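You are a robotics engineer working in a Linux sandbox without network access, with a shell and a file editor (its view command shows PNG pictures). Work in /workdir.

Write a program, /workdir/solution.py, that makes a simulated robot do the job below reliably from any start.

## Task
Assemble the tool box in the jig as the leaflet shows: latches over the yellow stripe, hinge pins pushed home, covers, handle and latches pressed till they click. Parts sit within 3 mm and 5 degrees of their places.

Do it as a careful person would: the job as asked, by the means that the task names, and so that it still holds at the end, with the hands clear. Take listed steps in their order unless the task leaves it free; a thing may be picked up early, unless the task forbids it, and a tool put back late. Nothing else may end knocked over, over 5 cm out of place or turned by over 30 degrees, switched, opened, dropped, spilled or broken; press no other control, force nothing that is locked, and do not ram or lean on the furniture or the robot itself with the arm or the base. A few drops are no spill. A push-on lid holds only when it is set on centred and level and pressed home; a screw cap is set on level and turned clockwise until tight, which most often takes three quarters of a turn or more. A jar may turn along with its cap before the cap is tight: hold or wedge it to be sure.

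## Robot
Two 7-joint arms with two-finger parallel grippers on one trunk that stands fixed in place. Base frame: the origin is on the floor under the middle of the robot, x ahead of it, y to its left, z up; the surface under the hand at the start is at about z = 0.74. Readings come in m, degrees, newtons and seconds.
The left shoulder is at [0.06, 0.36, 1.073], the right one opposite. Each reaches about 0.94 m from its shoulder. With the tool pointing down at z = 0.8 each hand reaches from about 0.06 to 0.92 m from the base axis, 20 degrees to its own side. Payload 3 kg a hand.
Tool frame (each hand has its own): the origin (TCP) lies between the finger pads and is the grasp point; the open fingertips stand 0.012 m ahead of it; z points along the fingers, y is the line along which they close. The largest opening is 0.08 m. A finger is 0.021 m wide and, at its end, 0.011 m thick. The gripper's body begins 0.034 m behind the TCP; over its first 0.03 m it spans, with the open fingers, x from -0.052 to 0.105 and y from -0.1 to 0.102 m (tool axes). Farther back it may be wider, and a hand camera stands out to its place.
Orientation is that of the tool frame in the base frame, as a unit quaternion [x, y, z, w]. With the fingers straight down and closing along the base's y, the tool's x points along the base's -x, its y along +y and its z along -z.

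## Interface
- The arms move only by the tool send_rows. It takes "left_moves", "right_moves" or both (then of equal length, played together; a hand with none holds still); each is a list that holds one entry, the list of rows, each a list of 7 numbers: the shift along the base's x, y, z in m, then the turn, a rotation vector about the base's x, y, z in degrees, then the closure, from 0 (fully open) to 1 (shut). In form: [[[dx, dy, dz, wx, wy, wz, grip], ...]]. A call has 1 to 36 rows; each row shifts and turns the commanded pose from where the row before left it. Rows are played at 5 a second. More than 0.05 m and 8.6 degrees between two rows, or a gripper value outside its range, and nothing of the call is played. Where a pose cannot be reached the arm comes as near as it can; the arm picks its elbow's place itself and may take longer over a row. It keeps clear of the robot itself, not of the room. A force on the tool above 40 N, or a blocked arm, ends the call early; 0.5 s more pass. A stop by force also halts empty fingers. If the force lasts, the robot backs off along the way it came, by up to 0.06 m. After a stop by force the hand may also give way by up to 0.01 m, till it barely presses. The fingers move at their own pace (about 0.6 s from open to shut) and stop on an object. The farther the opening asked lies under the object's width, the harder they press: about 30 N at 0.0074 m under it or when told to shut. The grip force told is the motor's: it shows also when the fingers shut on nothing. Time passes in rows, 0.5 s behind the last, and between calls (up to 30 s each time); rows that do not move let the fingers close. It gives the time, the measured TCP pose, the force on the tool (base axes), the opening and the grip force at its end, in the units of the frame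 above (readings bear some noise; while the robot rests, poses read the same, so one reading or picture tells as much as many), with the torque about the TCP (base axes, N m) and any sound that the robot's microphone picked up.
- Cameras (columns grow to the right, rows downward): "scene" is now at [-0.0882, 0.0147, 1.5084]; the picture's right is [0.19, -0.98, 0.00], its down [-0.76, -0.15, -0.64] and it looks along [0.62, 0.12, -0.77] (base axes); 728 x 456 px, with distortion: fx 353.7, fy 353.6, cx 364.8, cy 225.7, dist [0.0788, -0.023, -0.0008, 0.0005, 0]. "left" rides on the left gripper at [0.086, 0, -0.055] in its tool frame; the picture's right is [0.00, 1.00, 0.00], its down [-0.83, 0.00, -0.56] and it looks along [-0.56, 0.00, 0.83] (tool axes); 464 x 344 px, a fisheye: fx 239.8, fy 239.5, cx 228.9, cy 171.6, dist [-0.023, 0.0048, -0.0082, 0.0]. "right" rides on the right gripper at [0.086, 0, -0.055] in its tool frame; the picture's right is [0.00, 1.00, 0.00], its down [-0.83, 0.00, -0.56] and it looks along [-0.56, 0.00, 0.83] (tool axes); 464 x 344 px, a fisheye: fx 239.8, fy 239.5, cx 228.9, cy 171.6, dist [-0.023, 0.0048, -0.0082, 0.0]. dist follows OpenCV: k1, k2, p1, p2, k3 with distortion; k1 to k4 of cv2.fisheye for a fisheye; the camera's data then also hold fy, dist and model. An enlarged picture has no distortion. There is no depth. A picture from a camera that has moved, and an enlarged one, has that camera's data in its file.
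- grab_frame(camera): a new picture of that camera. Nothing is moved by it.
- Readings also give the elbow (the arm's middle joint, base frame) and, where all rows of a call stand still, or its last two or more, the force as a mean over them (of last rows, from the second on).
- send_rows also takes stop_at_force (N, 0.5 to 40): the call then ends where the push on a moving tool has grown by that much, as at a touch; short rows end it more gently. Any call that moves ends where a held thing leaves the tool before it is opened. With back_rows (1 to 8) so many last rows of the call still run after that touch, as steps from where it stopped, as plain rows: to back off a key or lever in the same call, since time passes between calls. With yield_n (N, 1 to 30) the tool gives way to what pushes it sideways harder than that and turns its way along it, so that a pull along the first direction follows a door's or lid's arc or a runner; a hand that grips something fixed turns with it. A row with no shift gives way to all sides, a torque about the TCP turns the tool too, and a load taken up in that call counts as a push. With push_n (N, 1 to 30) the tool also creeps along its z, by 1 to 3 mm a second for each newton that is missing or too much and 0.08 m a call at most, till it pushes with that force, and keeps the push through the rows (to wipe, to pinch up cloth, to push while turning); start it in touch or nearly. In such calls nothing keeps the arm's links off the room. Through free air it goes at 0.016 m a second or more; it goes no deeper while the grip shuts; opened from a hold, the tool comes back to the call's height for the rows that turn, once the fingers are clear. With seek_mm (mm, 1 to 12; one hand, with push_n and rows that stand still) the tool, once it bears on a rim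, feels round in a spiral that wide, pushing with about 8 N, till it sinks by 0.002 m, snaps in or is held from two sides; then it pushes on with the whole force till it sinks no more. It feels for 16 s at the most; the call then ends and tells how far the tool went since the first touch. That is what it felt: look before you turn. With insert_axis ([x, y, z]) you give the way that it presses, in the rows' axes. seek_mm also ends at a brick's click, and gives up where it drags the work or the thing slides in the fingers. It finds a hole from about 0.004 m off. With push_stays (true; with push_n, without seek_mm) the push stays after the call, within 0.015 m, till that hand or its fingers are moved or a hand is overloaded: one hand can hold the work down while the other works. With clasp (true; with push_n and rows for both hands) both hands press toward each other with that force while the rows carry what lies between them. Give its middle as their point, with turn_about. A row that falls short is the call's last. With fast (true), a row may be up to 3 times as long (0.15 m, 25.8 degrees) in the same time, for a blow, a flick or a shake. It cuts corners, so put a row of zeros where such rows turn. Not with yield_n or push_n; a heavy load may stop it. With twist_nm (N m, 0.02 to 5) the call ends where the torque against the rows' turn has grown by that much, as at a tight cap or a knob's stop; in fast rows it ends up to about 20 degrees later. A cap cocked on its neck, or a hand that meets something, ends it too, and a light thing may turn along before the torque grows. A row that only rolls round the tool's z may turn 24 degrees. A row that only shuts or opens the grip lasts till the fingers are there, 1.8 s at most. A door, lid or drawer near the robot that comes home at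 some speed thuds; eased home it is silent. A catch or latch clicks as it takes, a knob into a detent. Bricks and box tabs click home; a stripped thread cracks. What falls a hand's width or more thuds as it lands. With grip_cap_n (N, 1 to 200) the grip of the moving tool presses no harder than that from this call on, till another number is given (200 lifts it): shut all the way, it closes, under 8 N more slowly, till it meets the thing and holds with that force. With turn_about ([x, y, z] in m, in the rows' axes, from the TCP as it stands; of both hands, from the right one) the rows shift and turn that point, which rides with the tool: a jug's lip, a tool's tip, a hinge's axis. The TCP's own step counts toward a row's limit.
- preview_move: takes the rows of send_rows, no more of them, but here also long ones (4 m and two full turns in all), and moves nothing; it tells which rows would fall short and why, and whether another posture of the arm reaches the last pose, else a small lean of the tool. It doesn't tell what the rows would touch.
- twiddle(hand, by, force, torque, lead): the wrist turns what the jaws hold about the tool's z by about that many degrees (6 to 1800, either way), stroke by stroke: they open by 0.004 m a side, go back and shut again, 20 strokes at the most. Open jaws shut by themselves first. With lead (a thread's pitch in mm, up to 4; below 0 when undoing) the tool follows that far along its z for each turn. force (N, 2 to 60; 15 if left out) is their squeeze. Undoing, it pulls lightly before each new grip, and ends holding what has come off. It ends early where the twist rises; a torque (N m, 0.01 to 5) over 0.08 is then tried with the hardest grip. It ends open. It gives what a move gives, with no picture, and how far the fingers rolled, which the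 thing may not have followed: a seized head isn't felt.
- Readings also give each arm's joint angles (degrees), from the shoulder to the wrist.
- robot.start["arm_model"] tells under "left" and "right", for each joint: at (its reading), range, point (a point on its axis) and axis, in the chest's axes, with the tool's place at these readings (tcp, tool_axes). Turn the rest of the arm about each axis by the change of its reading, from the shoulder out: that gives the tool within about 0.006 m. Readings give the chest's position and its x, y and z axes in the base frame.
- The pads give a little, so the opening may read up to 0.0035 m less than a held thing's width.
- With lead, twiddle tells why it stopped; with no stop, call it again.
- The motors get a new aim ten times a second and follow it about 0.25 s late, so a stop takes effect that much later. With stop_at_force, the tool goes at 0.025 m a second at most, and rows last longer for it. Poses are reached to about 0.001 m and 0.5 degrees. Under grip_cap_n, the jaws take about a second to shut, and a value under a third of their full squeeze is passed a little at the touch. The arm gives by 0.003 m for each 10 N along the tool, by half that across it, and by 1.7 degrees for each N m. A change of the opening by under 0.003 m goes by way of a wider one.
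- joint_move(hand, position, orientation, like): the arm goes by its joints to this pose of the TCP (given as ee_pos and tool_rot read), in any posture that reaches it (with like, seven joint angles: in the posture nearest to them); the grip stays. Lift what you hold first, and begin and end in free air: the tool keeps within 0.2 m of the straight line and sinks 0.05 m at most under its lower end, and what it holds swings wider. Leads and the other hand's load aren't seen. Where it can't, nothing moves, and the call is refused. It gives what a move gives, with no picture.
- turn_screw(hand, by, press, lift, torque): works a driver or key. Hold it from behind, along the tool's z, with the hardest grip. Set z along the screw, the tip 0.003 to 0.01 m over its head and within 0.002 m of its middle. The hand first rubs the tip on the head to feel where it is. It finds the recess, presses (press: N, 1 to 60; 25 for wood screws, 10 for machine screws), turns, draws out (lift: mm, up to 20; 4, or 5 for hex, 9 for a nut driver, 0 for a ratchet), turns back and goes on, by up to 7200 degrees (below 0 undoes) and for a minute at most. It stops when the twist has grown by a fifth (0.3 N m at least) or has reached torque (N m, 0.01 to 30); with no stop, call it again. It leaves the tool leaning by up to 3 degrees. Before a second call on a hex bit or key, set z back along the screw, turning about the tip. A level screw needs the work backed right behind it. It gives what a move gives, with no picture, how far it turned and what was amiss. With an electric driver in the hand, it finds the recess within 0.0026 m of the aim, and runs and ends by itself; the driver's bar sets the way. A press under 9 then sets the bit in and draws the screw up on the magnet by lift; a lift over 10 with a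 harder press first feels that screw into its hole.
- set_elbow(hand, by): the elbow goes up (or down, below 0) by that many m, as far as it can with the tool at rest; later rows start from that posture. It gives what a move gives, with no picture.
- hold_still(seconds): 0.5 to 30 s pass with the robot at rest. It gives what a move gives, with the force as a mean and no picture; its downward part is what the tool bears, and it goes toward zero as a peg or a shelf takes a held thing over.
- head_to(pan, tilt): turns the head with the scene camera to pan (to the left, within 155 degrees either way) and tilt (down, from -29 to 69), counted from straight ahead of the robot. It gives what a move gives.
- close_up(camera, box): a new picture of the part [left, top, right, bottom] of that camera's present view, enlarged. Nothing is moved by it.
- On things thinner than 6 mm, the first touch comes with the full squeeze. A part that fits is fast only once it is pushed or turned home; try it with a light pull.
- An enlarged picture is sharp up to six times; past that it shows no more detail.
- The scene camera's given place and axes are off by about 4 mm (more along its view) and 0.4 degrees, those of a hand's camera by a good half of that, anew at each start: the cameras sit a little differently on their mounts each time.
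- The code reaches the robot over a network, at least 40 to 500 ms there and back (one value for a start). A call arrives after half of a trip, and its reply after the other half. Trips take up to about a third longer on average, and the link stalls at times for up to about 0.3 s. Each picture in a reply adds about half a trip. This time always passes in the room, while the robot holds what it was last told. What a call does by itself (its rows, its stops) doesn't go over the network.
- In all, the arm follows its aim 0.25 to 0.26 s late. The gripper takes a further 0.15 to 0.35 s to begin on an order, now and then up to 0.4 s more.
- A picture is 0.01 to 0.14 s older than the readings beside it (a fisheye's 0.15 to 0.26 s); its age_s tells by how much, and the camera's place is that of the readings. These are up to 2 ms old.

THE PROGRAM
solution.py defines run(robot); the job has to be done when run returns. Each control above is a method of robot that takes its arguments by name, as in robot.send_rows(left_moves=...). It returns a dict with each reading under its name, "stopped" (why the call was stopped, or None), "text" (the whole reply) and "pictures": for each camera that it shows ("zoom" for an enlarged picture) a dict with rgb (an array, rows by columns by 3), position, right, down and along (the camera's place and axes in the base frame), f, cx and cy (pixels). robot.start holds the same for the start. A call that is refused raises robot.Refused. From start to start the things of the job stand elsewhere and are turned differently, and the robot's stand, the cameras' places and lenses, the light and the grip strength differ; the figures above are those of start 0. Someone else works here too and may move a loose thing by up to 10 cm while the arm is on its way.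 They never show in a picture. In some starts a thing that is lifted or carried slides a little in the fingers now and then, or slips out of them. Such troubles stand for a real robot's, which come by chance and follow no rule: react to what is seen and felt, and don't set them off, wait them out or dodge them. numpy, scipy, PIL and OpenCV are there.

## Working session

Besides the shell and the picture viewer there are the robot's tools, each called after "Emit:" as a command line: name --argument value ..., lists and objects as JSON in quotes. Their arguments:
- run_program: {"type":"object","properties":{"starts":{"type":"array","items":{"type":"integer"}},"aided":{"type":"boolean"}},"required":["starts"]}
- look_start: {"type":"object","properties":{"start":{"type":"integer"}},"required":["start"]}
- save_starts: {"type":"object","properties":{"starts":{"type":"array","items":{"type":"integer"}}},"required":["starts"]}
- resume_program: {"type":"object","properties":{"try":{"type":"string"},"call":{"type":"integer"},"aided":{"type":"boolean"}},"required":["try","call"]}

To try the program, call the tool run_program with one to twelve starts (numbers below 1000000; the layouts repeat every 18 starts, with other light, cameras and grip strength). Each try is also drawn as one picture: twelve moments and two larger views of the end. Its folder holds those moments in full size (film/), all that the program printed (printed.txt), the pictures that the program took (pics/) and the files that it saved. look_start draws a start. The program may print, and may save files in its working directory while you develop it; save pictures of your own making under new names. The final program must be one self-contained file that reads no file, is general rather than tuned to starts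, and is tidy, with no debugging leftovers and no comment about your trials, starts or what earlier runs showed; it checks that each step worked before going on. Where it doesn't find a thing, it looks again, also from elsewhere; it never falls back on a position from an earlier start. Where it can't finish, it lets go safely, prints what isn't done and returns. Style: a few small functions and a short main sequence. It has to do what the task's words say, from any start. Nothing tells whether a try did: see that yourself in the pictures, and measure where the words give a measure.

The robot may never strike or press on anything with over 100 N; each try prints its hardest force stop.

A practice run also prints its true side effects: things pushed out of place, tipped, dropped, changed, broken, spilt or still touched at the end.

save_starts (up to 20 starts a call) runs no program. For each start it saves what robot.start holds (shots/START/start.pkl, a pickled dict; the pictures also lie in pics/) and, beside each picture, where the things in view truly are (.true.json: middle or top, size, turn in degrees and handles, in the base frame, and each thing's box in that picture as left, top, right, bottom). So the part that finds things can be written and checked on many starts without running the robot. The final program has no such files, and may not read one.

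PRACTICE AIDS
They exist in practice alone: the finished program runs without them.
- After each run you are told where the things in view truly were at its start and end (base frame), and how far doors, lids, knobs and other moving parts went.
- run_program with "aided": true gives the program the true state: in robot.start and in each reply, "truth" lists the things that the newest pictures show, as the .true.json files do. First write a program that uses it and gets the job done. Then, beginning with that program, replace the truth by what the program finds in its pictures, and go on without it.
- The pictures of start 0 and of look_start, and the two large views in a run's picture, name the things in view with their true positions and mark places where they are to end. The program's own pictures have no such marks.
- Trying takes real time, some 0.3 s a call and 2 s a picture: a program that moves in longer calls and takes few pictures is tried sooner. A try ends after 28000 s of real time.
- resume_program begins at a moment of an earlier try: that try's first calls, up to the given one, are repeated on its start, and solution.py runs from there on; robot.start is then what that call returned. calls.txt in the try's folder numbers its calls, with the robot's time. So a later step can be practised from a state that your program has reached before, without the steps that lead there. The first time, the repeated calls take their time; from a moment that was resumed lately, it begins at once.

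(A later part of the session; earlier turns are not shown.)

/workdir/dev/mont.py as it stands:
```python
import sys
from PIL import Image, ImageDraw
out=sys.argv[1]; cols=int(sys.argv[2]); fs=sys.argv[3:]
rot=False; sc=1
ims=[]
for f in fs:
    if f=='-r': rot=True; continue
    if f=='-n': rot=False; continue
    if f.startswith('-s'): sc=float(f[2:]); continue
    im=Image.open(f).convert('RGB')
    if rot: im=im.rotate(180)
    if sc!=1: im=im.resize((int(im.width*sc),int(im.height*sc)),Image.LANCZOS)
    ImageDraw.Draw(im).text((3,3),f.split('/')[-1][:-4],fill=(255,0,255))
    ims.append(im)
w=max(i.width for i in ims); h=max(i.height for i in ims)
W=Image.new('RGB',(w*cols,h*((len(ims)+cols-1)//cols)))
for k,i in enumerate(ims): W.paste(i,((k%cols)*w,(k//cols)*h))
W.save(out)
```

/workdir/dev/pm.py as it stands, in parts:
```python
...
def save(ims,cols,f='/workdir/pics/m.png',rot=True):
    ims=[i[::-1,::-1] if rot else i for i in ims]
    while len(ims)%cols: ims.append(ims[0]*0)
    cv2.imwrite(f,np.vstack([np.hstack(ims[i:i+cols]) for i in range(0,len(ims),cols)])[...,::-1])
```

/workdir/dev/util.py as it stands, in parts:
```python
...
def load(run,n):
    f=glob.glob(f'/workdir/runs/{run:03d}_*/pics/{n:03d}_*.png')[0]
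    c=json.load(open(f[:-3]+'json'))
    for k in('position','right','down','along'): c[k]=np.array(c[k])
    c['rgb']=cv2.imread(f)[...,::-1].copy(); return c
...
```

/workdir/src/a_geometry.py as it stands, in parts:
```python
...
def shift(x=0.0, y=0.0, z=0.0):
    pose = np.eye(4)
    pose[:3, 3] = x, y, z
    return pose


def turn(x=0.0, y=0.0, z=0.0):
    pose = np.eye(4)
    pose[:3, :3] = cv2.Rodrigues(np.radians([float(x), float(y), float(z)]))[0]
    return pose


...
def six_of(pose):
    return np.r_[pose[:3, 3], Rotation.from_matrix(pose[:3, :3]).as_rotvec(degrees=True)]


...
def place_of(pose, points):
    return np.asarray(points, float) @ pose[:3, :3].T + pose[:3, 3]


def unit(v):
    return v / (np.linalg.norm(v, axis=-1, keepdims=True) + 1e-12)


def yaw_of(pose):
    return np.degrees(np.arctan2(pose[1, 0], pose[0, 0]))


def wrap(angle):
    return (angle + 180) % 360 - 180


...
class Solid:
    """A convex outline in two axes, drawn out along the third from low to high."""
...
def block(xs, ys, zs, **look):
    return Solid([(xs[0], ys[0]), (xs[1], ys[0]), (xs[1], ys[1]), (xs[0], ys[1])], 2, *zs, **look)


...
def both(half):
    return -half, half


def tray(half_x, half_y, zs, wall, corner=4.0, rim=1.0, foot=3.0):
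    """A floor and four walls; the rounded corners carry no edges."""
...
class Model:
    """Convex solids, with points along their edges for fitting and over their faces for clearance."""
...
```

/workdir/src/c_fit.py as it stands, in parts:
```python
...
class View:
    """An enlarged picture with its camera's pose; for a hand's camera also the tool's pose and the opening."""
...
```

```bash
cd /workdir; cat > src/b_models.py <<'EOF'


# A part's frame: x to the box's right, y to its back (the hinge), z up, the origin under its middle.
SIDES = (-1, 1)
CORNERS = list(product(SIDES, SIDES))
TABLE_Z = 740.0


def jig_blocks():
    def profile(inner, s):
        return np.array([(inner, 0), (inner + 10, 0), (inner + 10, 18), (inner + 5, 18), (inner, 13)]) * (s, 1)
    return [solid for s, t in CORNERS for solid in (Solid(profile(130.8, s), 1, t * 36, t * 58),
                                                    Solid(profile(65.85, t), 0, s * 103, s * 125))]


def body_solids():
    solids = tray(130, 65, (0, 68), 2.5, rim=1.2, foot=4)
    for s in SIDES:
        solids += [block((s * x, s * (x + 10)), (65.5, 82.6), (58.5, 89)) for x in (87, 115)]
        solids += [block((s * 57, s * 93), (-65, -74.5), (49, 53), bevel=0.8)]
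        solids += [block((s * 43 + k * 1.8, s * 43 + k * 4.9), (t * 62.5, t * 57.3), (2.5, 45)) for k, t in CORNERS]
    return solids


def lid_solids():
    solids = tray(130, 65, (4, 32), 2.5, rim=1.2, foot=1) + [block(both(127), both(62), (0, 7.5), marked=False)]
    for s in SIDES:
        solids += [block((s * 71, s * 73.6), both(62.5), (7, 32), bevel=0.8),
                   block((s * 99, s * 113.7), (65, 82.2), (7.5, 24.5)), rod(0, (-72.8, 22.3), 2.9, s * 54.5, s * 96)]
        solids += [block((s * x, s * (x + 3.7)), (-65, -77.5), (13.5, 26.7)) for x in (50.8, 96)]
    for s, t in CORNERS:
        solids += [rod(2, (s * 100.8, t * 36.3), 2.7, 7, 17, bevel=0),
                   block((s * 45.3 + t * 10.45, s * 45.3 + t * 13), both(14.2), (7, 19.5), bevel=0.8),
                   block((s * 34.85, s * 55.75), (t * 11.5, t * 14.2), (7, 19.5), bevel=0.8)]
    return solids


def hand_solids(opening):
    finger = np.array([(0, 12), (11, 12), (26, -30), (26, -40), (0, -40)]) + (opening / 2, 0)
    palm = [(-20, -34), (20, -34), (32, -75), (32, -125), (-32, -125), (-32, -75)]
    camera = [(103, -44), (122, -73), (87, -96), (32, -96), (68, -67)]
    return [Solid(finger * (s, 1), 0, -10.5, 10.5) for s in SIDES] + [
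        Solid(palm, 1, -102, 102), Solid(camera, 1, -22, 22), rod(2, (0, 0), 55, -290, -125)]


JIG = Model(jig_blocks(), "red")
PLATE = Model([block(both(154.3), both(87.5), (-12, 0))], step=6)
STRIPE = Model([block(both(100), (-87, -72), (-1, 0.2))], "yellow")
BODY = Model(body_solids(), "dark", 4)
LID = Model(lid_solids(), "lime")
DIVIDER = Model([block(both(1.5), both(61.3), (0, 56))], "orange", 4)
CUPS = {colour: Model(tray(38, 30, (0, 50.7), 2, foot=8) + [
    Solid([(-28, 2), (28, 2), (28, 50.7), (11.5, 58), (-11.5, 58), (-28, 50.7)], 0, -1.25, 1.25)], colour)
    for colour in ("yellow", "red")}
HOLDER = Model([block(both(11), both(46), (0, 14), bevel=0.1)], "blue")
COVER = Model([block(both(29.5), both(64.5), (5, 7.8), bevel=1), block(both(25), both(60), (0, 5)),
               block(both(5.8), both(25.5), (7.8, 21), bevel=1.2)], "green")
HANDLE = Model([block(both(54.5), both(10.6), (34.6, 49), bevel=2.5)]
               + [block((s * 35, s * 55), both(11), (0, 34.6), bevel=1.2) for s in SIDES], "dark")
# The pin's origin is under its head and its shaft runs along x; the latch's is the top of its front face.
PIN = Model([rod(0, (0, 0), 5.5, -12, 0, bevel=1), rod(0, (0, 0), 2.1, 0, 40, bevel=1)], "red", 2)
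LATCH = Model([block(both(20), ys, zs, bevel=0.6) for ys, zs in (
    ((0, 3.7), (-59.8, 0)), ((3.7, 13.6), (-21.5, -17)), ((10.2, 13.6), (-29.7, -21.5)))], "red", 2)
EOF
cat > src/d_motion.py <<'EOF'


# ---------------------------------------------------------------- arms

DOWN = turn(y=180)
UPPER_ARM, FOREARM, WRIST_TO_TCP, WRIST_OFFSET = 326.6, 392.8, 207.0, 88.0


def tool_pose(position, spin=0.0, lean=(0.0, 0.0)):
    """The tool points down with its camera toward the robot, is spun about z and then leant about x and y."""
    return shift(*position) @ turn(*lean) @ turn(z=spin) @ DOWN


def spin_and_lean(tool):
    axis = np.cross((0, 0, -1), tool[:3, 2])
    lean = unit(axis)[:2] * np.degrees(np.arctan2(np.linalg.norm(axis), -tool[2, 2]))
    return yaw_of(turn(*-lean) @ tool @ DOWN), lean


def camera_pose(picture):
    pose = shift(*1000 * np.asarray(picture["position"]))
    pose[:3, :3] = Rotation.from_matrix(np.c_[picture["right"], picture["down"], picture["along"]]).as_matrix()
    return pose


def box_round(lens, camera, points, least):
    """The box of a camera's picture that holds these points."""
    local = place_of(inv(camera), points)
    spread = np.linalg.norm(local[:, :2], axis=1, keepdims=True) + 1e-9
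    angle = np.minimum(np.arctan2(spread, local[:, 2:]), 1.2)
    fisheye = lens.get("model") == "fisheye"
    pixels = (lens["cx"], lens["cy"]) + lens["f"] * local[:, :2] / spread * (angle if fisheye else np.tan(angle))
    size = np.array(np.shape(lens["rgb"])[1::-1])
    low, high = np.clip(pixels.min(0), 0, size), np.clip(pixels.max(0), 0, size)
    half = np.maximum((high - low) / 2 + 4, least / 2)
    middle = np.clip((low + high) / 2, np.minimum(half, size / 2), size - np.minimum(half, size / 2))
    return [int(v) for v in np.r_[np.maximum(middle - half, 0), np.minimum(middle + half, size)]]


class Arm:
    """One arm with its hand and camera. Every move starts from the measured pose."""

    def __init__(self, robot, name):
        self.robot, self.name, self.reply = robot, name, robot.start
        self.shoulder = 1000 * (np.array(robot.start["chest position"]) + robot.start["arm_model"][name]["point"][0])
        self.side = np.sign(self.shoulder[1])
        self.lens = robot.start["pictures"][name]
        self.mount = inv(self.tool) @ camera_pose(self.lens)
        self.asked = self.opening
        self.home = tool_pose((380, self.side * 540, 1130), self.side * 20)

    @property
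    def tool(self):
        pose = shift(*1000 * np.array(self.reply[self.name + "_ee_pos"]))
        pose[:3, :3] = Rotation.from_quat(self.reply[self.name + "_tool_rot"]).as_matrix()
        return pose

    @property
    def opening(self):
        return 1000 * self.reply[self.name + "_width"]

    @property
    def force(self):
        return np.array(self.reply[self.name + "_force"])

    def posture(self, tool):
        """With the elbow up: the wrist's distance from the shoulder, its bend, and its roll from mid range."""
        along, pivot = tool[:3, 2], tool[:3, 3] - WRIST_TO_TCP * tool[:3, 2] - self.shoulder
        forearm = unit(pivot * (1, 1, 0))
        for _ in range(4):
            offset = unit(forearm - along * (forearm @ along))
            wrist = pivot - WRIST_OFFSET * offset
            stretch = np.linalg.norm(wrist)
            dip = np.arccos(np.clip((stretch ** 2 + FOREARM ** 2 - UPPER_ARM ** 2) / (2 * stretch * FOREARM), -1, 1))
            slope = np.arcsin(wrist[2] / stretch) - dip + np.radians(12)
            forearm = unit(wrist * (1, 1, 0)) * np.cos(slope) + (0, 0, np.sin(slope))
        roll = np.degrees(np.arctan2(-offset @ tool[:3, 1], -offset @ tool[:3, 0]))
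        return stretch, np.degrees(np.arccos(forearm @ along)), wrap(roll + 45 * self.side)

    def path(self, start, goal, step=45.0):
        """Poses along the straight line; the wrist rolls the way that keeps it within its range."""
        (spin, lean), (last_spin, last_lean) = spin_and_lean(start), spin_and_lean(goal)
        headings = [np.degrees(np.arctan2(*(pose[:3, 3] - self.shoulder)[1::-1])) for pose in (start, goal)]
        expected = self.posture(goal)[2] - self.posture(start)[2] + headings[1] - headings[0]
        roll = expected + wrap(last_spin - spin - expected)
        count = int(max(np.linalg.norm(goal[:3, 3] - start[:3, 3]) / step,
                        np.hypot(roll, np.linalg.norm(last_lean - lean)) / 7.0)) + 1
        return [tool_pose(start[:3, 3] + k * (goal[:3, 3] - start[:3, 3]), spin + k * roll,
                          lean + k * (last_lean - lean)) for k in np.arange(1, count + 1) / count]

    def rows(self, poses):
        poses, closure = [self.tool, *poses], float(np.clip(1 - self.asked / 80, 0, 1))
        steps = np.diff(np.round([pose[:3, 3] for pose in poses], 1), axis=0) / 1000
        return [[*map(float, step), *map(float, six_of(after @ inv(before))[3:]), closure]
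                for step, before, after in zip(steps, poses, poses[1:])]

    def play(self, rows, **options):
        """Plays rows; false if a force stopped them."""
        for first in range(0, len(rows), 36):
            self.reply = self.robot.send_rows(**{self.name + "_moves": [rows[first:first + 36]]}, **options)
            if self.reply["stopped"]:
                return False
        return True

    def go(self, *goals, step=45.0, **options):
        poses = [self.tool]
        for goal in goals:
            poses += self.path(poses[-1], goal, step)
        return self.play(self.rows(poses[1:]), **options)

    def grip(self, opening):
        self.asked = opening
        self.play(self.rows([self.tool]))

    def look(self, points):
        """An enlarged picture of these points, taken at rest."""
        camera = self.tool @ self.mount
        picture = self.robot.close_up(camera=self.name, box=box_round(self.lens, camera, points, 80))
        return View(picture["pictures"]["zoom"], camera, self.tool, self.opening)
EOF
cat > dev/build.py <<'EOF'
"""build.py [extra files]: concatenates src/*.py (+ extras) into solution.py"""
import glob,sys
fs=sorted(glob.glob('/workdir/src/*.py'))+sys.argv[1:]
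open('/workdir/solution.py','w').write(''.join(open(f).read() for f in fs))
EOF
cat > dev/lib.py <<'EOF'
import os; os.environ['OPENBLAS_NUM_THREADS']='1'
import glob as _g, pickle, json, time, sys
for _f in sorted(_g.glob('/workdir/src/*.py')): exec(compile(open(_f).read(),_f,'exec'))
np.set_printoptions(precision=2,suppress=True,linewidth=200)
class Fake:
    def __init__(s,n): s.start=pickle.load(open(f'/workdir/shots/{n}/start.pkl','rb'))
EOF
python - <<'EOF'
exec(open('/workdir/dev/lib.py').read())
for n in (0,3,10,17):
    r=Fake(n)
    for h in('left','right'):
        a=Arm(r,h); print(n,h,np.array(a.posture(a.tool)),r.start[h+'_joint angles'],spin_and_lean(a.tool))
        am=r.start['arm_model'][h]; print('     true stretch',1000*np.linalg.norm(np.array(am['point'][4])-am['point'][0]))
EOF
```

```text
0 left [413.74  80.36  44.59] [-1.7, -13.5, 1.3, 137.3, 0.4, 56.2, -0.7] (np.float64(0.0), array([0., 0.]))
     true stretch 413.60604444326003
0 right [580.22  86.52 -64.21] [14.7, 18.1, 5.1, 99.6, -1.8, 62.4, 20.3] (np.float64(0.0), array([0., 0.]))
     true stretch 580.3076166999706
3 left [407.73  87.77  51.45] [2.8, -22.1, 3.4, 138.4, 1.4, 63.7, 5.2] (np.float64(0.0), array([0., 0.]))
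     true stretch 407.6917217702611
3 right [460.02  79.51 -69.92] [20.2, -3.2, 4.7, 127.9, 0.3, 55.4, 24.7] (np.float64(0.0), array([0., 0.]))
     true stretch 459.88156083931005
10 left [577.88  86.28  61.9 ] [11.9, 17.7, 5.6, 100.2, -1.9, 62.2, 18.1] (np.float64(0.0), array([0., 0.]))
     true stretch 577.8325709061405
10 right [417.13  85.39 -59.63] [6.0, -18.0, 8.1, 136.6, 2.8, 61.3, 12.4] (np.float64(0.0), array([0., 0.]))
     true stretch 417.2080296446846
17 left [548.33  85.94  56.31] [6.8, 10.4, 4.8, 107.9, -1.0, 61.8, 12.0] (np.float64(0.0), array([0., 0.]))
     true stretch 548.1541753922888
17 right [397.78  73.84 -67.15] [16.5, -10.1, 5.6, 140.4, 1.3, 49.7, 21.2] (np.float64(0.0), array([0., 0.]))
     true stretch 397.6131411309239
```

```bash
cd /workdir; sed -i 's/- dip + np.radians(12)/- dip - np.radians(12)/' src/d_motion.py
cat > dev/x_common.py <<'EOF'


import time, pickle
np.set_printoptions(precision=2, suppress=True, linewidth=200)
def log(*a):
    print(*a, file=open('log.txt', 'a'))
EOF
cat > dev/x_collect.py <<'EOF'

def run(robot):
    t0=time.time()
    arms=[Arm(robot,h) for h in('left','right')]
    rows={a.name+'_moves':a.rows(a.path(a.tool,a.home)) for a in arms}
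    n=max(map(len,rows.values()))
    r=robot.send_rows(**{k:[v+[[0,0,0,0,0,0,0]]*(n-len(v))] for k,v in rows.items()})
    for a in arms: a.reply=r; log(a.name,six_of(inv(a.home)@a.tool),r['stopped'],a.posture(a.tool),r[a.name+'_joint angles'])
    lens=robot.start['pictures']['scene']; cam=camera_pose(lens)
    out=[]
    def shot(tag,pts):
        box=box_round(lens,cam,np.array(pts,float),100)
        p=robot.close_up(camera='scene',box=box)['pictures']['zoom']
        log(tag,box,p['f'],p['cx'],p['cy'],p['rgb'].shape)
        return p
    def rect(x0,x1,y0,y1): return [(x,y,z) for x in(x0,x1) for y in(y0,y1) for z in(740,800)]
    p=shot('all',rect(300,1080,-720,720))
    v=View(p,cam)
    shot('left',rect(300,1050,150,720)); shot('mid',rect(300,900,-300,300)); shot('right',rect(300,1050,-720,-150))
    shot('leaflet',[(x,y,z) for x in(780,1000) for y in(-300,300) for z in(740,1000)])
    log('real',time.time()-t0)
EOF
python dev/build.py dev/x_common.py dev/x_collect.py
```

```text
(no output)
```

Emit:
run_program --starts '[0,1,2,3,4,5,6,7,8]'

```text
start 0: the program ran to its end; ended at 6 s after 6 calls; force stops 0; side effects: none; picture: runs/009_start0/film.png
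truly, at the start (base frame, m): tool box body middle [0.753, 0.48, 0.784], turned -99.0 degrees; small box lid middle [0.655, -0.254, 0.756], turned -103.0 degrees; divider middle [0.438, 0.287, 0.772], turned -90.0 degrees; divider middle [0.438, 0.243, 0.772], turned -90.0 degrees; parts cup middle [0.39, 0.564, 0.769], turned -149.0 degrees; parts cup middle [0.397, 0.419, 0.769], turned 24.0 degrees; parts cup middle [0.529, 0.526, 0.769], turned -91.0 degrees; parts cup middle [0.584, 0.392, 0.769], turned -51.0 degrees; hinge pin middle [0.425, 0.182, 0.765], turned -90.0 degrees; bit holder middle [0.454, -0.324, 0.747], turned -85.0 degrees; hinge pin middle [0.425, 0.138, 0.765], turned -90.0 degrees; bit holder middle [0.467, -0.165, 0.747], turned -86.0 degrees; compartment cover middle [0.431, -0.232, 0.75], turned -92.0 degrees; clip latch middle [0.369, -0.023, 0.75], turned -176.0 degrees; compartment cover middle [0.46, -0.396, 0.75], turned 94.0 degrees; clip latch middle [0.405, -0.021, 0.777], turned -90.0 degrees
truly, at the end (base frame, m): tool box body middle [0.753, 0.48, 0.784], turned -99.0 degrees; small box lid middle [0.655, -0.254, 0.756], turned -103.0 degrees; divider middle [0.438, 0.287, 0.772], turned -90.0 degrees; divider middle [0.438, 0.243, 0.772], turned -90.0 degrees; parts cup middle [0.39, 0.564, 0.769], turned -149.0 degrees; parts cup middle [0.397, 0.419, 0.769], turned 24.0 degrees; parts cup middle [0.529, 0.526, 0.769], turned -91.0 degrees; parts cup middle [0.584, 0.392, 0.769], turned -51.0 degrees; hinge pin middle [0.425, 0.182, 0.765], turned -90.0 degrees; bit holder middle [0.454, -0.324, 0.747], turned -85.0 degrees; hinge pin middle [0.425, 0.138, 0.765], turned -90.0 degrees; bit holder middle [0.467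, -0.165, 0.747], turned -86.0 degrees; compartment cover middle [0.431, -0.232, 0.75], turned -92.0 degrees; clip latch middle [0.369, -0.023, 0.75], turned -176.0 degrees; compartment cover middle [0.46, -0.396, 0.75], turned 94.0 degrees; clip latch middle [0.405, -0.021, 0.777], turned -90.0 degrees

start 1: the program ran to its end; ended at 4 s after 6 calls; force stops 0; side effects: none; picture: runs/009_start1/film.png
truly, at the start (base frame, m): tool box body middle [0.891, 0.481, 0.784], turned 36.0 degrees; small box lid middle [0.841, -0.314, 0.756], turned -116.0 degrees; divider middle [0.588, 0.287, 0.772], turned -90.0 degrees; divider middle [0.588, 0.243, 0.772], turned -90.0 degrees; parts cup middle [0.595, 0.492, 0.769], turned -5.0 degrees; parts cup middle [0.536, 0.384, 0.769], turned 159.0 degrees; parts cup middle [0.549, 0.597, 0.769], turned 14.0 degrees; parts cup middle [0.658, 0.396, 0.769], turned -90.0 degrees; hinge pin middle [0.575, 0.182, 0.765], turned -90.0 degrees; bit holder middle [0.623, -0.108, 0.747], turned -86.0 degrees; hinge pin middle [0.575, 0.138, 0.765], turned -90.0 degrees; bit holder middle [0.597, -0.162, 0.747], turned -88.0 degrees; compartment cover middle [0.571, -0.225, 0.75], turned -86.0 degrees; clip latch middle [0.642, 0.336, 0.747], turned 88.0 degrees; compartment cover middle [0.608, -0.352, 0.75], turned -102.0 degrees; clip latch middle [0.519, -0.061, 0.75], turned 160.0 degrees
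truly, at the end (base frame, m): tool box body middle [0.891, 0.481, 0.784], turned 36.0 degrees; small box lid middle [0.841, -0.314, 0.756], turned -116.0 degrees; divider middle [0.588, 0.287, 0.772], turned -90.0 degrees; divider middle [0.588, 0.243, 0.772], turned -90.0 degrees; parts cup middle [0.595, 0.492, 0.769], turned -5.0 degrees; parts cup middle [0.536, 0.384, 0.769], turned 159.0 degrees; parts cup middle [0.549, 0.597, 0.769], turned 14.0 degrees; parts cup middle [0.658, 0.396, 0.769], turned -90.0 degrees; hinge pin middle [0.575, 0.182, 0.765], turned -90.0 degrees; bit holder middle [0.623, -0.108, 0.747], turned -86.0 degrees; hinge pin middle [0.575, 0.138, 0.765], turned -90.0 degrees; bit holder middle [0.597, -0.162, 0.747], turned -88.0 degrees; compartment cover middle [0.571, -0.225, 0.75], turned -86.0 degrees; clip latch middle [0.642, 0.336, 0.747], turned 88.0 degrees; compartment cover middle [0.608, -0.352, 0.75], turned -102.0 degrees; clip latch middle [0.519, -0.061, 0.75], turned 160.0 degrees

start 2: the program ran to its end; ended at 4 s after 6 calls; force stops 0; side effects: none; picture: runs/009_start2/film.png
truly, at the start (base frame, m): tool box body middle [0.692, 0.39, 0.784], turned -122.0 degrees; small box lid middle [0.694, -0.417, 0.756], turned -135.0 degrees; divider middle [0.438, 0.187, 0.772], turned -90.0 degrees; divider middle [0.438, 0.143, 0.772], turned -90.0 degrees; parts cup middle [0.373, 0.448, 0.769], turned 88.0 degrees; parts cup middle [0.407, 0.302, 0.769], turned -90.0 degrees; parts cup middle [0.477, 0.407, 0.769], turned -77.0 degrees; parts cup middle [0.497, 0.273, 0.769], turned -81.0 degrees; hinge pin middle [0.425, 0.082, 0.765], turned -90.0 degrees; bit holder middle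 [0.6, -0.226, 0.747], turned -98.0 degrees; hinge pin middle [0.425, 0.038, 0.765], turned -90.0 degrees; bit holder middle [0.435, -0.257, 0.747], turned -105.0 degrees; compartment cover middle [0.455, -0.368, 0.75], turned -99.0 degrees; clip latch middle [0.499, 0.104, 0.747], turned 166.0 degrees; compartment cover middle [0.433, -0.516, 0.75], turned 122.0 degrees; clip latch middle [0.373, -0.134, 0.75], turned -175.0 degrees
truly, at the end (base frame, m): tool box body middle [0.692, 0.39, 0.784], turned -122.0 degrees; small box lid middle [0.694, -0.417, 0.756], turned -135.0 degrees; divider middle [0.438, 0.187, 0.772], turned -90.0 degrees; divider middle [0.438, 0.143, 0.772], turned -90.0 degrees; parts cup middle [0.373, 0.448, 0.769], turned 88.0 degrees; parts cup middle [0.407, 0.302, 0.769], turned -90.0 degrees; parts cup middle [0.477, 0.407, 0.769], turned -77.0 degrees; parts cup middle [0.497, 0.273, 0.769], turned -81.0 degrees; hinge pin middle [0.425, 0.082, 0.765], turned -90.0 degrees; bit holder middle [0.6, -0.226, 0.747], turned -98.0 degrees; hinge pin middle [0.425, 0.038, 0.765], turned -90.0 degrees; bit holder middle [0.435, -0.257, 0.747], turned -105.0 degrees; compartment cover middle [0.455, -0.368, 0.75], turned -99.0 degrees; clip latch middle [0.499, 0.104, 0.747], turned 166.0 degrees; compartment cover middle [0.433, -0.516, 0.75], turned 122.0 degrees; clip latch middle [0.373, -0.134, 0.75], turned -175.0 degrees

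start 3: the program ran to its end; ended at 8 s after 6 calls; force stops 0; side effects: none; picture: runs/009_start3/film.png
truly, at the start (base frame, m): tool box body middle [0.747, 0.329, 0.784], turned -88.0 degrees; small box lid middle [0.927, -0.348, 0.756], turned 137.0 degrees; divider middle [0.538, 0.187, 0.772], turned -90.0 degrees; divider middle [0.538, 0.143, 0.772], turned -90.0 degrees; parts cup middle [0.493, 0.503, 0.769], turned -119.0 degrees; parts cup middle [0.498, 0.264, 0.769], turned 16.0 degrees; parts cup middle [0.594, 0.446, 0.769], turned 2.0 degrees; parts cup middle [0.612, 0.3, 0.769], turned -99.0 degrees; hinge pin middle [0.525, 0.082, 0.765], turned -90.0 degrees; bit holder middle [0.598, 0.057, 0.747], turned -2.0 degrees; hinge pin middle [0.525, 0.038, 0.765], turned -90.0 degrees; bit holder middle [0.623, -0.217, 0.747], turned 28.0 degrees; compartment cover middle [0.582, -0.345, 0.75], turned -89.0 degrees; clip latch middle [0.578, -0.05, 0.747], turned -123.0 degrees; compartment cover middle [0.542, -0.526, 0.75], turned -11.0 degrees; clip latch middle [0.573, -0.133, 0.747], turned 90.0 degrees
truly, at the end (base frame, m): tool box body middle [0.747, 0.329, 0.784], turned -88.0 degrees; small box lid middle [0.927, -0.348, 0.756], turned 137.0 degrees; divider middle [0.538, 0.187, 0.772], turned -90.0 degrees; divider middle [0.538, 0.143, 0.772], turned -90.0 degrees; parts cup middle [0.493, 0.503, 0.769], turned -119.0 degrees; parts cup middle [0.498, 0.264, 0.769], turned 16.0 degrees; parts cup middle [0.594, 0.446, 0.769], turned 2.0 degrees; parts cup middle [0.612, 0.3, 0.769], turned -99.0 degrees; hinge pin middle [0.525, 0.082, 0.765], turned -90.0 degrees; bit holder middle [0.598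, 0.057, 0.747], turned -2.0 degrees; hinge pin middle [0.525, 0.038, 0.765], turned -90.0 degrees; bit holder middle [0.623, -0.217, 0.747], turned 28.0 degrees; compartment cover middle [0.582, -0.345, 0.75], turned -89.0 degrees; clip latch middle [0.578, -0.05, 0.747], turned -123.0 degrees; compartment cover middle [0.542, -0.526, 0.75], turned -11.0 degrees; clip latch middle [0.573, -0.133, 0.747], turned 90.0 degrees

start 4: the program ran to its end; ended at 3 s after 6 calls; force stops 0; side effects: none; picture: runs/009_start4/film.png
truly, at the start (base frame, m): tool box body middle [0.656, 0.296, 0.784], turned 87.0 degrees; small box lid middle [0.66, -0.399, 0.756], turned -102.0 degrees; divider middle [0.438, 0.137, 0.772], turned -90.0 degrees; divider middle [0.438, 0.093, 0.772], turned -90.0 degrees; parts cup middle [0.391, 0.477, 0.769], turned -88.0 degrees; parts cup middle [0.388, 0.213, 0.769], turned -92.0 degrees; parts cup middle [0.521, 0.364, 0.769], turned -82.0 degrees; parts cup middle [0.51, 0.222, 0.769], turned -74.0 degrees; hinge pin middle [0.425, 0.032, 0.765], turned -90.0 degrees; bit holder middle [0.357, -0.261, 0.747], turned -160.0 degrees; hinge pin middle [0.425, -0.012, 0.765], turned -90.0 degrees; bit holder middle [0.368, -0.022, 0.747], turned 158.0 degrees; compartment cover middle [0.454, -0.358, 0.75], turned -93.0 degrees; clip latch middle [0.437, -0.106, 0.75], turned -9.0 degrees; compartment cover middle [0.503, -0.517, 0.75], turned 174.0 degrees; clip latch middle [0.331, -0.153, 0.747], turned -150.0 degrees
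truly, at the end (base frame, m): tool box body middle [0.656, 0.296, 0.784], turned 87.0 degrees; small box lid middle [0.66, -0.399, 0.756], turned -102.0 degrees; divider middle [0.438, 0.137, 0.772], turned -90.0 degrees; divider middle [0.438, 0.093, 0.772], turned -90.0 degrees; parts cup middle [0.391, 0.477, 0.769], turned -88.0 degrees; parts cup middle [0.388, 0.213, 0.769], turned -92.0 degrees; parts cup middle [0.521, 0.364, 0.769], turned -82.0 degrees; parts cup middle [0.51, 0.222, 0.769], turned -74.0 degrees; hinge pin middle [0.425, 0.032, 0.765], turned -90.0 degrees; bit holder middle [0.357, -0.261, 0.747], turned -160.0 degrees; hinge pin middle [0.425, -0.012, 0.765], turned -90.0 degrees; bit holder middle [0.368, -0.022, 0.747], turned 158.0 degrees; compartment cover middle [0.454, -0.358, 0.75], turned -93.0 degrees; clip latch middle [0.437, -0.106, 0.75], turned -9.0 degrees; compartment cover middle [0.503, -0.517, 0.75], turned 174.0 degrees; clip latch middle [0.331, -0.153, 0.747], turned -150.0 degrees

start 5: the program ran to its end; ended at 4 s after 6 calls; force stops 0; side effects: none; picture: runs/009_start5/film.png
truly, at the start (base frame, m): tool box body middle [0.76, 0.347, 0.784], turned 169.0 degrees; small box lid middle [0.705, -0.356, 0.756], turned 92.0 degrees; divider middle [0.488, 0.187, 0.772], turned -90.0 degrees; divider middle [0.488, 0.143, 0.772], turned -90.0 degrees; parts cup middle [0.538, 0.534, 0.769], turned -101.0 degrees; parts cup middle [0.445, 0.302, 0.769], turned -104.0 degrees; parts cup middle [0.54, 0.423, 0.769], turned -92.0 degrees; parts cup middle [0.567, 0.291, 0.769], turned -89.0 degrees; hinge pin middle [0.475, 0.082, 0.765], turned -90.0 degrees; bit holder middle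 [0.522, -0.201, 0.747], turned -86.0 degrees; hinge pin middle [0.475, 0.038, 0.765], turned -90.0 degrees; bit holder middle [0.491, -0.254, 0.747], turned -90.0 degrees; compartment cover middle [0.485, -0.342, 0.75], turned -81.0 degrees; clip latch middle [0.53, 0.029, 0.747], turned 3.0 degrees; compartment cover middle [0.53, -0.5, 0.75], turned -35.0 degrees; clip latch middle [0.41, -0.22, 0.747], turned -5.0 degrees
truly, at the end (base frame, m): tool box body middle [0.76, 0.347, 0.784], turned 169.0 degrees; small box lid middle [0.705, -0.356, 0.756], turned 92.0 degrees; divider middle [0.488, 0.187, 0.772], turned -90.0 degrees; divider middle [0.488, 0.143, 0.772], turned -90.0 degrees; parts cup middle [0.538, 0.534, 0.769], turned -101.0 degrees; parts cup middle [0.445, 0.302, 0.769], turned -104.0 degrees; parts cup middle [0.54, 0.423, 0.769], turned -92.0 degrees; parts cup middle [0.567, 0.291, 0.769], turned -89.0 degrees; hinge pin middle [0.475, 0.082, 0.765], turned -90.0 degrees; bit holder middle [0.522, -0.201, 0.747], turned -86.0 degrees; hinge pin middle [0.475, 0.038, 0.765], turned -90.0 degrees; bit holder middle [0.491, -0.254, 0.747], turned -90.0 degrees; compartment cover middle [0.485, -0.342, 0.75], turned -81.0 degrees; clip latch middle [0.53, 0.029, 0.747], turned 3.0 degrees; compartment cover middle [0.53, -0.5, 0.75], turned -35.0 degrees; clip latch middle [0.41, -0.22, 0.747], turned -5.0 degrees

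start 6: the program ran to its end; ended at 4 s after 6 calls; force stops 0; side effects: none; picture: runs/009_start6/film.png
truly, at the start (base frame, m): tool box body middle [0.709, 0.268, 0.784], turned -105.0 degrees; small box lid middle [0.761, -0.487, 0.756], turned -111.0 degrees; divider middle [0.488, 0.137, 0.772], turned -90.0 degrees; divider middle [0.488, 0.093, 0.772], turned -90.0 degrees; parts cup middle [0.487, 0.455, 0.769], turned -174.0 degrees; parts cup middle [0.45, 0.22, 0.769], turned -14.0 degrees; parts cup middle [0.454, 0.352, 0.769], turned -79.0 degrees; parts cup middle [0.548, 0.238, 0.769], turned -89.0 degrees; hinge pin middle [0.475, 0.032, 0.765], turned -90.0 degrees; bit holder middle [0.553, -0.252, 0.747], turned -112.0 degrees; hinge pin middle [0.475, -0.012, 0.765], turned -90.0 degrees; bit holder middle [0.488, -0.326, 0.747], turned -89.0 degrees; compartment cover middle [0.519, -0.386, 0.75], turned -91.0 degrees; clip latch middle [0.526, -0.162, 0.747], turned -174.0 degrees; compartment cover middle [0.545, -0.521, 0.75], turned -38.0 degrees; clip latch middle [0.564, -0.021, 0.756], turned -112.0 degrees
truly, at the end (base frame, m): tool box body middle [0.709, 0.268, 0.784], turned -105.0 degrees; small box lid middle [0.761, -0.487, 0.756], turned -111.0 degrees; divider middle [0.488, 0.137, 0.772], turned -90.0 degrees; divider middle [0.488, 0.093, 0.772], turned -90.0 degrees; parts cup middle [0.487, 0.455, 0.769], turned -174.0 degrees; parts cup middle [0.45, 0.22, 0.769], turned -14.0 degrees; parts cup middle [0.454, 0.352, 0.769], turned -79.0 degrees; parts cup middle [0.548, 0.238, 0.769], turned -89.0 degrees; hinge pin middle [0.475, 0.032, 0.765], turned -90.0 degrees; bit holder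 middle [0.553, -0.252, 0.747], turned -112.0 degrees; hinge pin middle [0.475, -0.012, 0.765], turned -90.0 degrees; bit holder middle [0.488, -0.326, 0.747], turned -89.0 degrees; compartment cover middle [0.519, -0.386, 0.75], turned -91.0 degrees; clip latch middle [0.526, -0.162, 0.747], turned -174.0 degrees; compartment cover middle [0.545, -0.521, 0.75], turned -38.0 degrees; clip latch middle [0.564, -0.021, 0.756], turned -112.0 degrees

start 7: the program ran to its end; ended at 6 s after 6 calls; force stops 0; side effects: none; picture: runs/009_start7/film.png
truly, at the start (base frame, m): tool box body middle [0.668, 0.456, 0.784], turned -79.0 degrees; small box lid middle [0.69, -0.343, 0.756], turned 169.0 degrees; divider middle [0.438, 0.237, 0.772], turned -90.0 degrees; divider middle [0.438, 0.193, 0.772], turned -90.0 degrees; parts cup middle [0.444, 0.452, 0.769], turned 171.0 degrees; parts cup middle [0.405, 0.323, 0.769], turned -109.0 degrees; parts cup middle [0.442, 0.589, 0.769], turned 38.0 degrees; parts cup middle [0.506, 0.31, 0.769], turned -98.0 degrees; hinge pin middle [0.425, 0.132, 0.765], turned -90.0 degrees; bit holder middle [0.531, -0.16, 0.747], turned -80.0 degrees; hinge pin middle [0.425, 0.088, 0.765], turned -90.0 degrees; bit holder middle [0.417, -0.192, 0.747], turned 84.0 degrees; compartment cover middle [0.439, -0.286, 0.75], turned -86.0 degrees; clip latch middle [0.683, -0.181, 0.747], turned -30.0 degrees; compartment cover middle [0.421, -0.426, 0.75], turned 142.0 degrees; clip latch middle [0.373, -0.011, 0.75], turned 165.0 degrees
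truly, at the end (base frame, m): tool box body middle [0.668, 0.456, 0.784], turned -79.0 degrees; small box lid middle [0.69, -0.343, 0.756], turned 169.0 degrees; divider middle [0.438, 0.237, 0.772], turned -90.0 degrees; divider middle [0.438, 0.193, 0.772], turned -90.0 degrees; parts cup middle [0.444, 0.452, 0.769], turned 171.0 degrees; parts cup middle [0.405, 0.323, 0.769], turned -109.0 degrees; parts cup middle [0.442, 0.589, 0.769], turned 38.0 degrees; parts cup middle [0.506, 0.31, 0.769], turned -98.0 degrees; hinge pin middle [0.425, 0.132, 0.765], turned -90.0 degrees; bit holder middle [0.531, -0.16, 0.747], turned -80.0 degrees; hinge pin middle [0.425, 0.088, 0.765], turned -90.0 degrees; bit holder middle [0.417, -0.192, 0.747], turned 84.0 degrees; compartment cover middle [0.439, -0.286, 0.75], turned -86.0 degrees; clip latch middle [0.683, -0.181, 0.747], turned -30.0 degrees; compartment cover middle [0.421, -0.426, 0.75], turned 142.0 degrees; clip latch middle [0.373, -0.011, 0.75], turned 165.0 degrees

start 8: the program ran to its end; ended at 3 s after 6 calls; force stops 0; side effects: none; picture: runs/009_start8/film.png
truly, at the start (base frame, m): tool box body middle [0.808, 0.328, 0.784], turned -76.0 degrees; small box lid middle [0.788, -0.432, 0.756], turned 79.0 degrees; divider middle [0.588, 0.187, 0.772], turned -90.0 degrees; divider middle [0.588, 0.143, 0.772], turned -90.0 degrees; parts cup middle [0.599, 0.501, 0.769], turned -98.0 degrees; parts cup middle [0.529, 0.292, 0.769], turned -29.0 degrees; parts cup middle [0.615, 0.4, 0.769], turned -78.0 degrees; parts cup middle [0.638, 0.265, 0.769], turned -108.0 degrees; hinge pin middle [0.575, 0.082, 0.765], turned -90.0 degrees; bit holder middle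 [0.576, -0.213, 0.747], turned 90.0 degrees; hinge pin middle [0.575, 0.038, 0.765], turned -90.0 degrees; bit holder middle [0.582, -0.284, 0.747], turned -87.0 degrees; compartment cover middle [0.582, -0.356, 0.75], turned -86.0 degrees; clip latch middle [0.742, -0.163, 0.757], turned -28.0 degrees; compartment cover middle [0.583, -0.493, 0.75], turned 108.0 degrees; clip latch middle [0.596, -0.122, 0.75], turned -23.0 degrees
truly, at the end (base frame, m): tool box body middle [0.808, 0.328, 0.784], turned -76.0 degrees; small box lid middle [0.788, -0.432, 0.756], turned 79.0 degrees; divider middle [0.588, 0.187, 0.772], turned -90.0 degrees; divider middle [0.588, 0.143, 0.772], turned -90.0 degrees; parts cup middle [0.599, 0.501, 0.769], turned -98.0 degrees; parts cup middle [0.529, 0.292, 0.769], turned -29.0 degrees; parts cup middle [0.615, 0.4, 0.769], turned -78.0 degrees; parts cup middle [0.638, 0.265, 0.769], turned -108.0 degrees; hinge pin middle [0.575, 0.082, 0.765], turned -90.0 degrees; bit holder middle [0.576, -0.213, 0.747], turned 90.0 degrees; hinge pin middle [0.575, 0.038, 0.765], turned -90.0 degrees; bit holder middle [0.582, -0.284, 0.747], turned -87.0 degrees; compartment cover middle [0.582, -0.356, 0.75], turned -86.0 degrees; clip latch middle [0.742, -0.163, 0.757], turned -28.0 degrees; compartment cover middle [0.583, -0.493, 0.75], turned 108.0 degrees; clip latch middle [0.596, -0.122, 0.75], turned -23.0 degrees
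```

```bash
cd /workdir; ls runs; cat runs/*_start3/log.txt
```

```text
002_start0
003_start0
004_start0
005_start0
006_start0
007_start0
008_start0
009_start0
009_start1
009_start2
009_start3
009_start4
009_start5
009_start6
009_start7
009_start8
left [ 0.69  0.15  0.2   0.25 -0.07  0.19] None (np.float64(383.6154476344186), np.float64(71.69128336039846), np.float64(35.21050267252906)) [-13.7, -35.7, -13.3, 143.0, -7.8, 72.1, -2.3]
right [-0.32  0.86  0.4   0.13  0.09  0.04] None (np.float64(384.4639965519543), np.float64(71.71936681516351), np.float64(-35.94675195574243)) [-4.0, -37.1, -20.9, 142.6, -13.1, 73.2, 2.9]
all [88, 133, 639, 312] 410.8 365.9 230.9 (453, 728, 3)
left [88, 137, 334, 312] 773.8 748.6 229.5 (453, 728, 3)
mid [247, 157, 481, 312] 872.4 366.4 201.0 (453, 728, 3)
right [393, 137, 639, 312] 773.8 -13.5 229.5 (453, 728, 3)
leaflet [267, 97, 460, 197] 1128.9 368.8 522.1 (453, 728, 3)
real 15.258140087127686
```

```bash
cd /workdir; for s in 0 1 2 3 4 5 6 7 8; do stat -c '%y %n' runs/009_start$s/log.txt; tail -1 runs/009_start$s/log.txt; done; python dev/mont.py pics/m.png 2 runs/009_start1/pics/00[2-6]_zoom.png runs/009_start8/pics/004_zoom.png
```

```text
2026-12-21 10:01:52.905726836 +0000 runs/009_start0/log.txt
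real 9.440937519073486
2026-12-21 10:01:19.325784695 +0000 runs/009_start1/log.txt
real 13.256166219711304
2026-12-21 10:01:53.558439259 +0000 runs/009_start2/log.txt
real 9.465701341629028
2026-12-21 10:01:21.180956656 +0000 runs/009_start3/log.txt
real 15.258140087127686
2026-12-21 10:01:53.741179057 +0000 runs/009_start4/log.txt
real 9.825387954711914
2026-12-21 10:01:17.844777861 +0000 runs/009_start5/log.txt
real 12.912574529647827
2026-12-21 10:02:21.513588540 +0000 runs/009_start6/log.txt
real 8.955959796905518
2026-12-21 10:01:20.039134639 +0000 runs/009_start7/log.txt
real 14.187374830245972
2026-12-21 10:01:53.585619030 +0000 runs/009_start8/log.txt
real 9.563496828079224
```

View /workdir/pics/m.png

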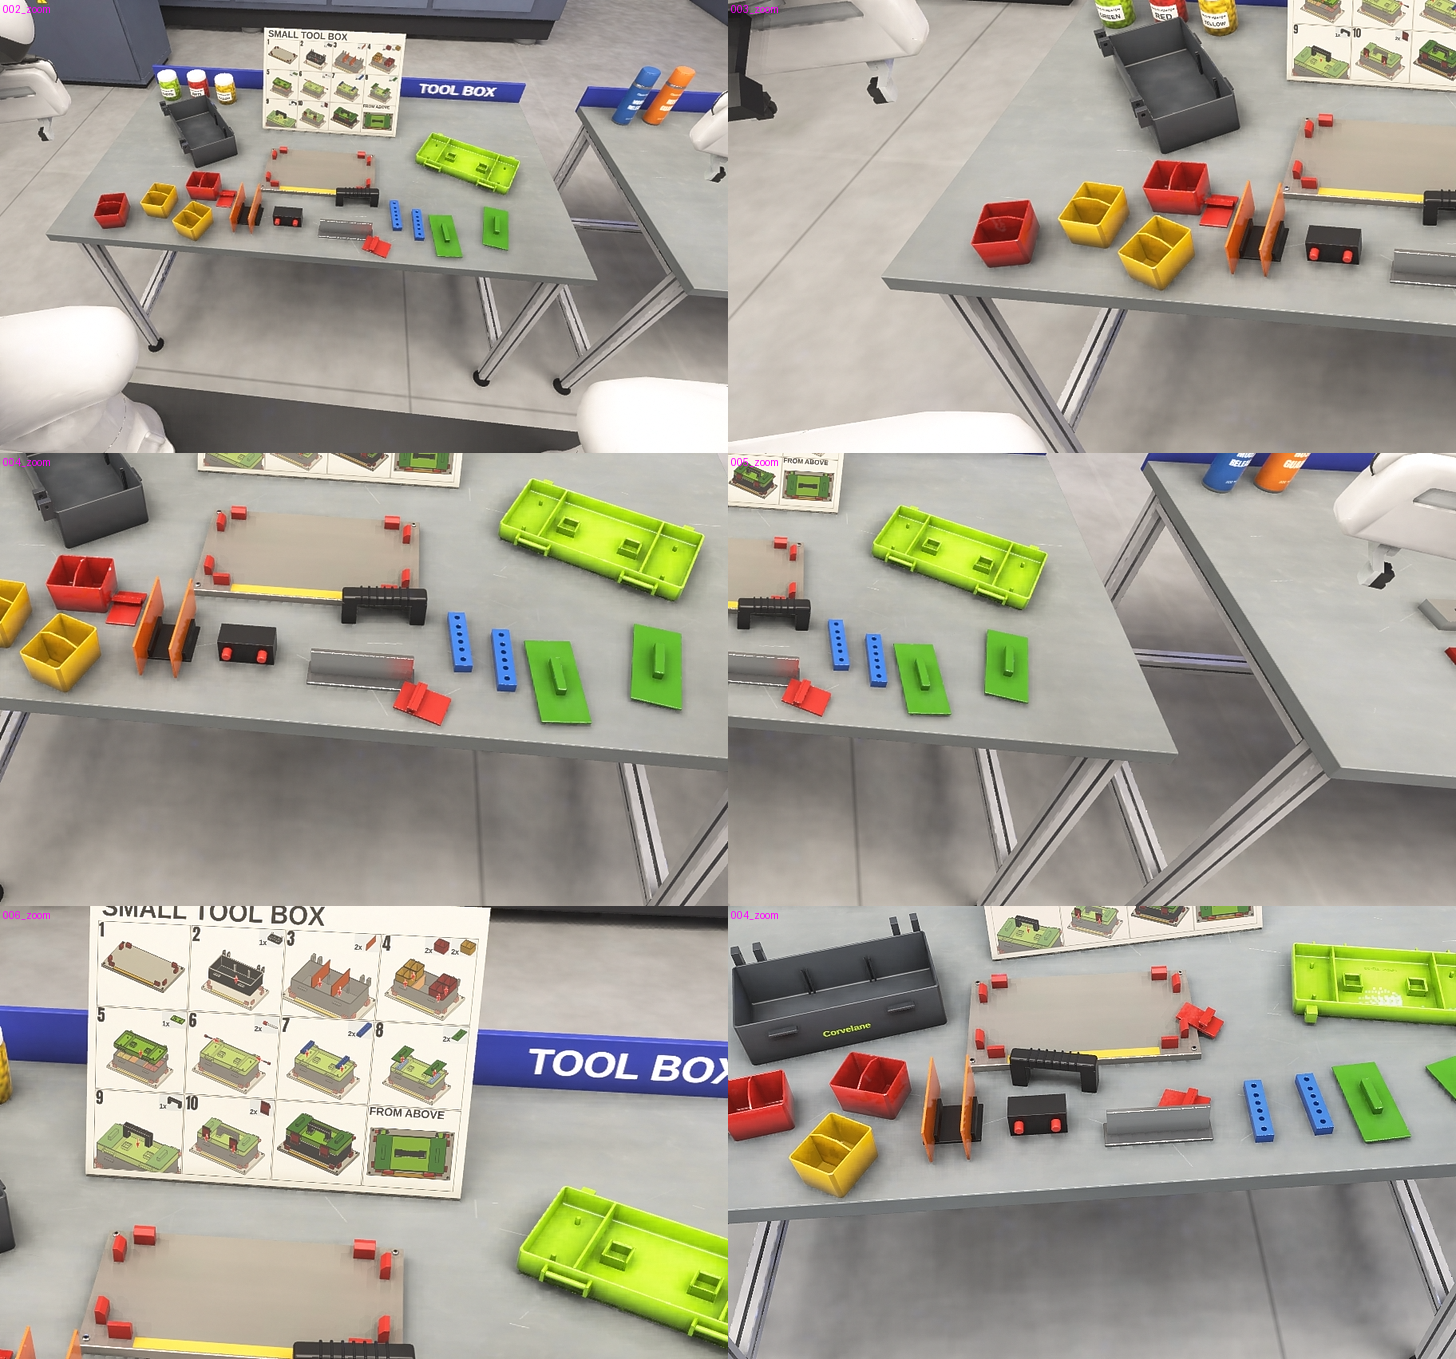

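```bash
cd /workdir
python - <<'EOF'
from PIL import Image
ims=[Image.open(f'/workdir/runs/009_start{s}/pics/006_zoom.png').convert('RGB').resize((485,302)) for s in range(9)]
W=Image.new('RGB',(485*3,302*3))
for k,i in enumerate(ims): W.paste(i,((k%3)*485,(k//3)*302))
W.save('/workdir/pics/m.png')
EOF
```

```text
Traceback (most recent call last):
  File "<stdin>", line 2, in <module>
FileNotFoundError: [Errno 2] No such file or directory: '/workdir/runs/009_start0/pics/006_zoom.png'
```

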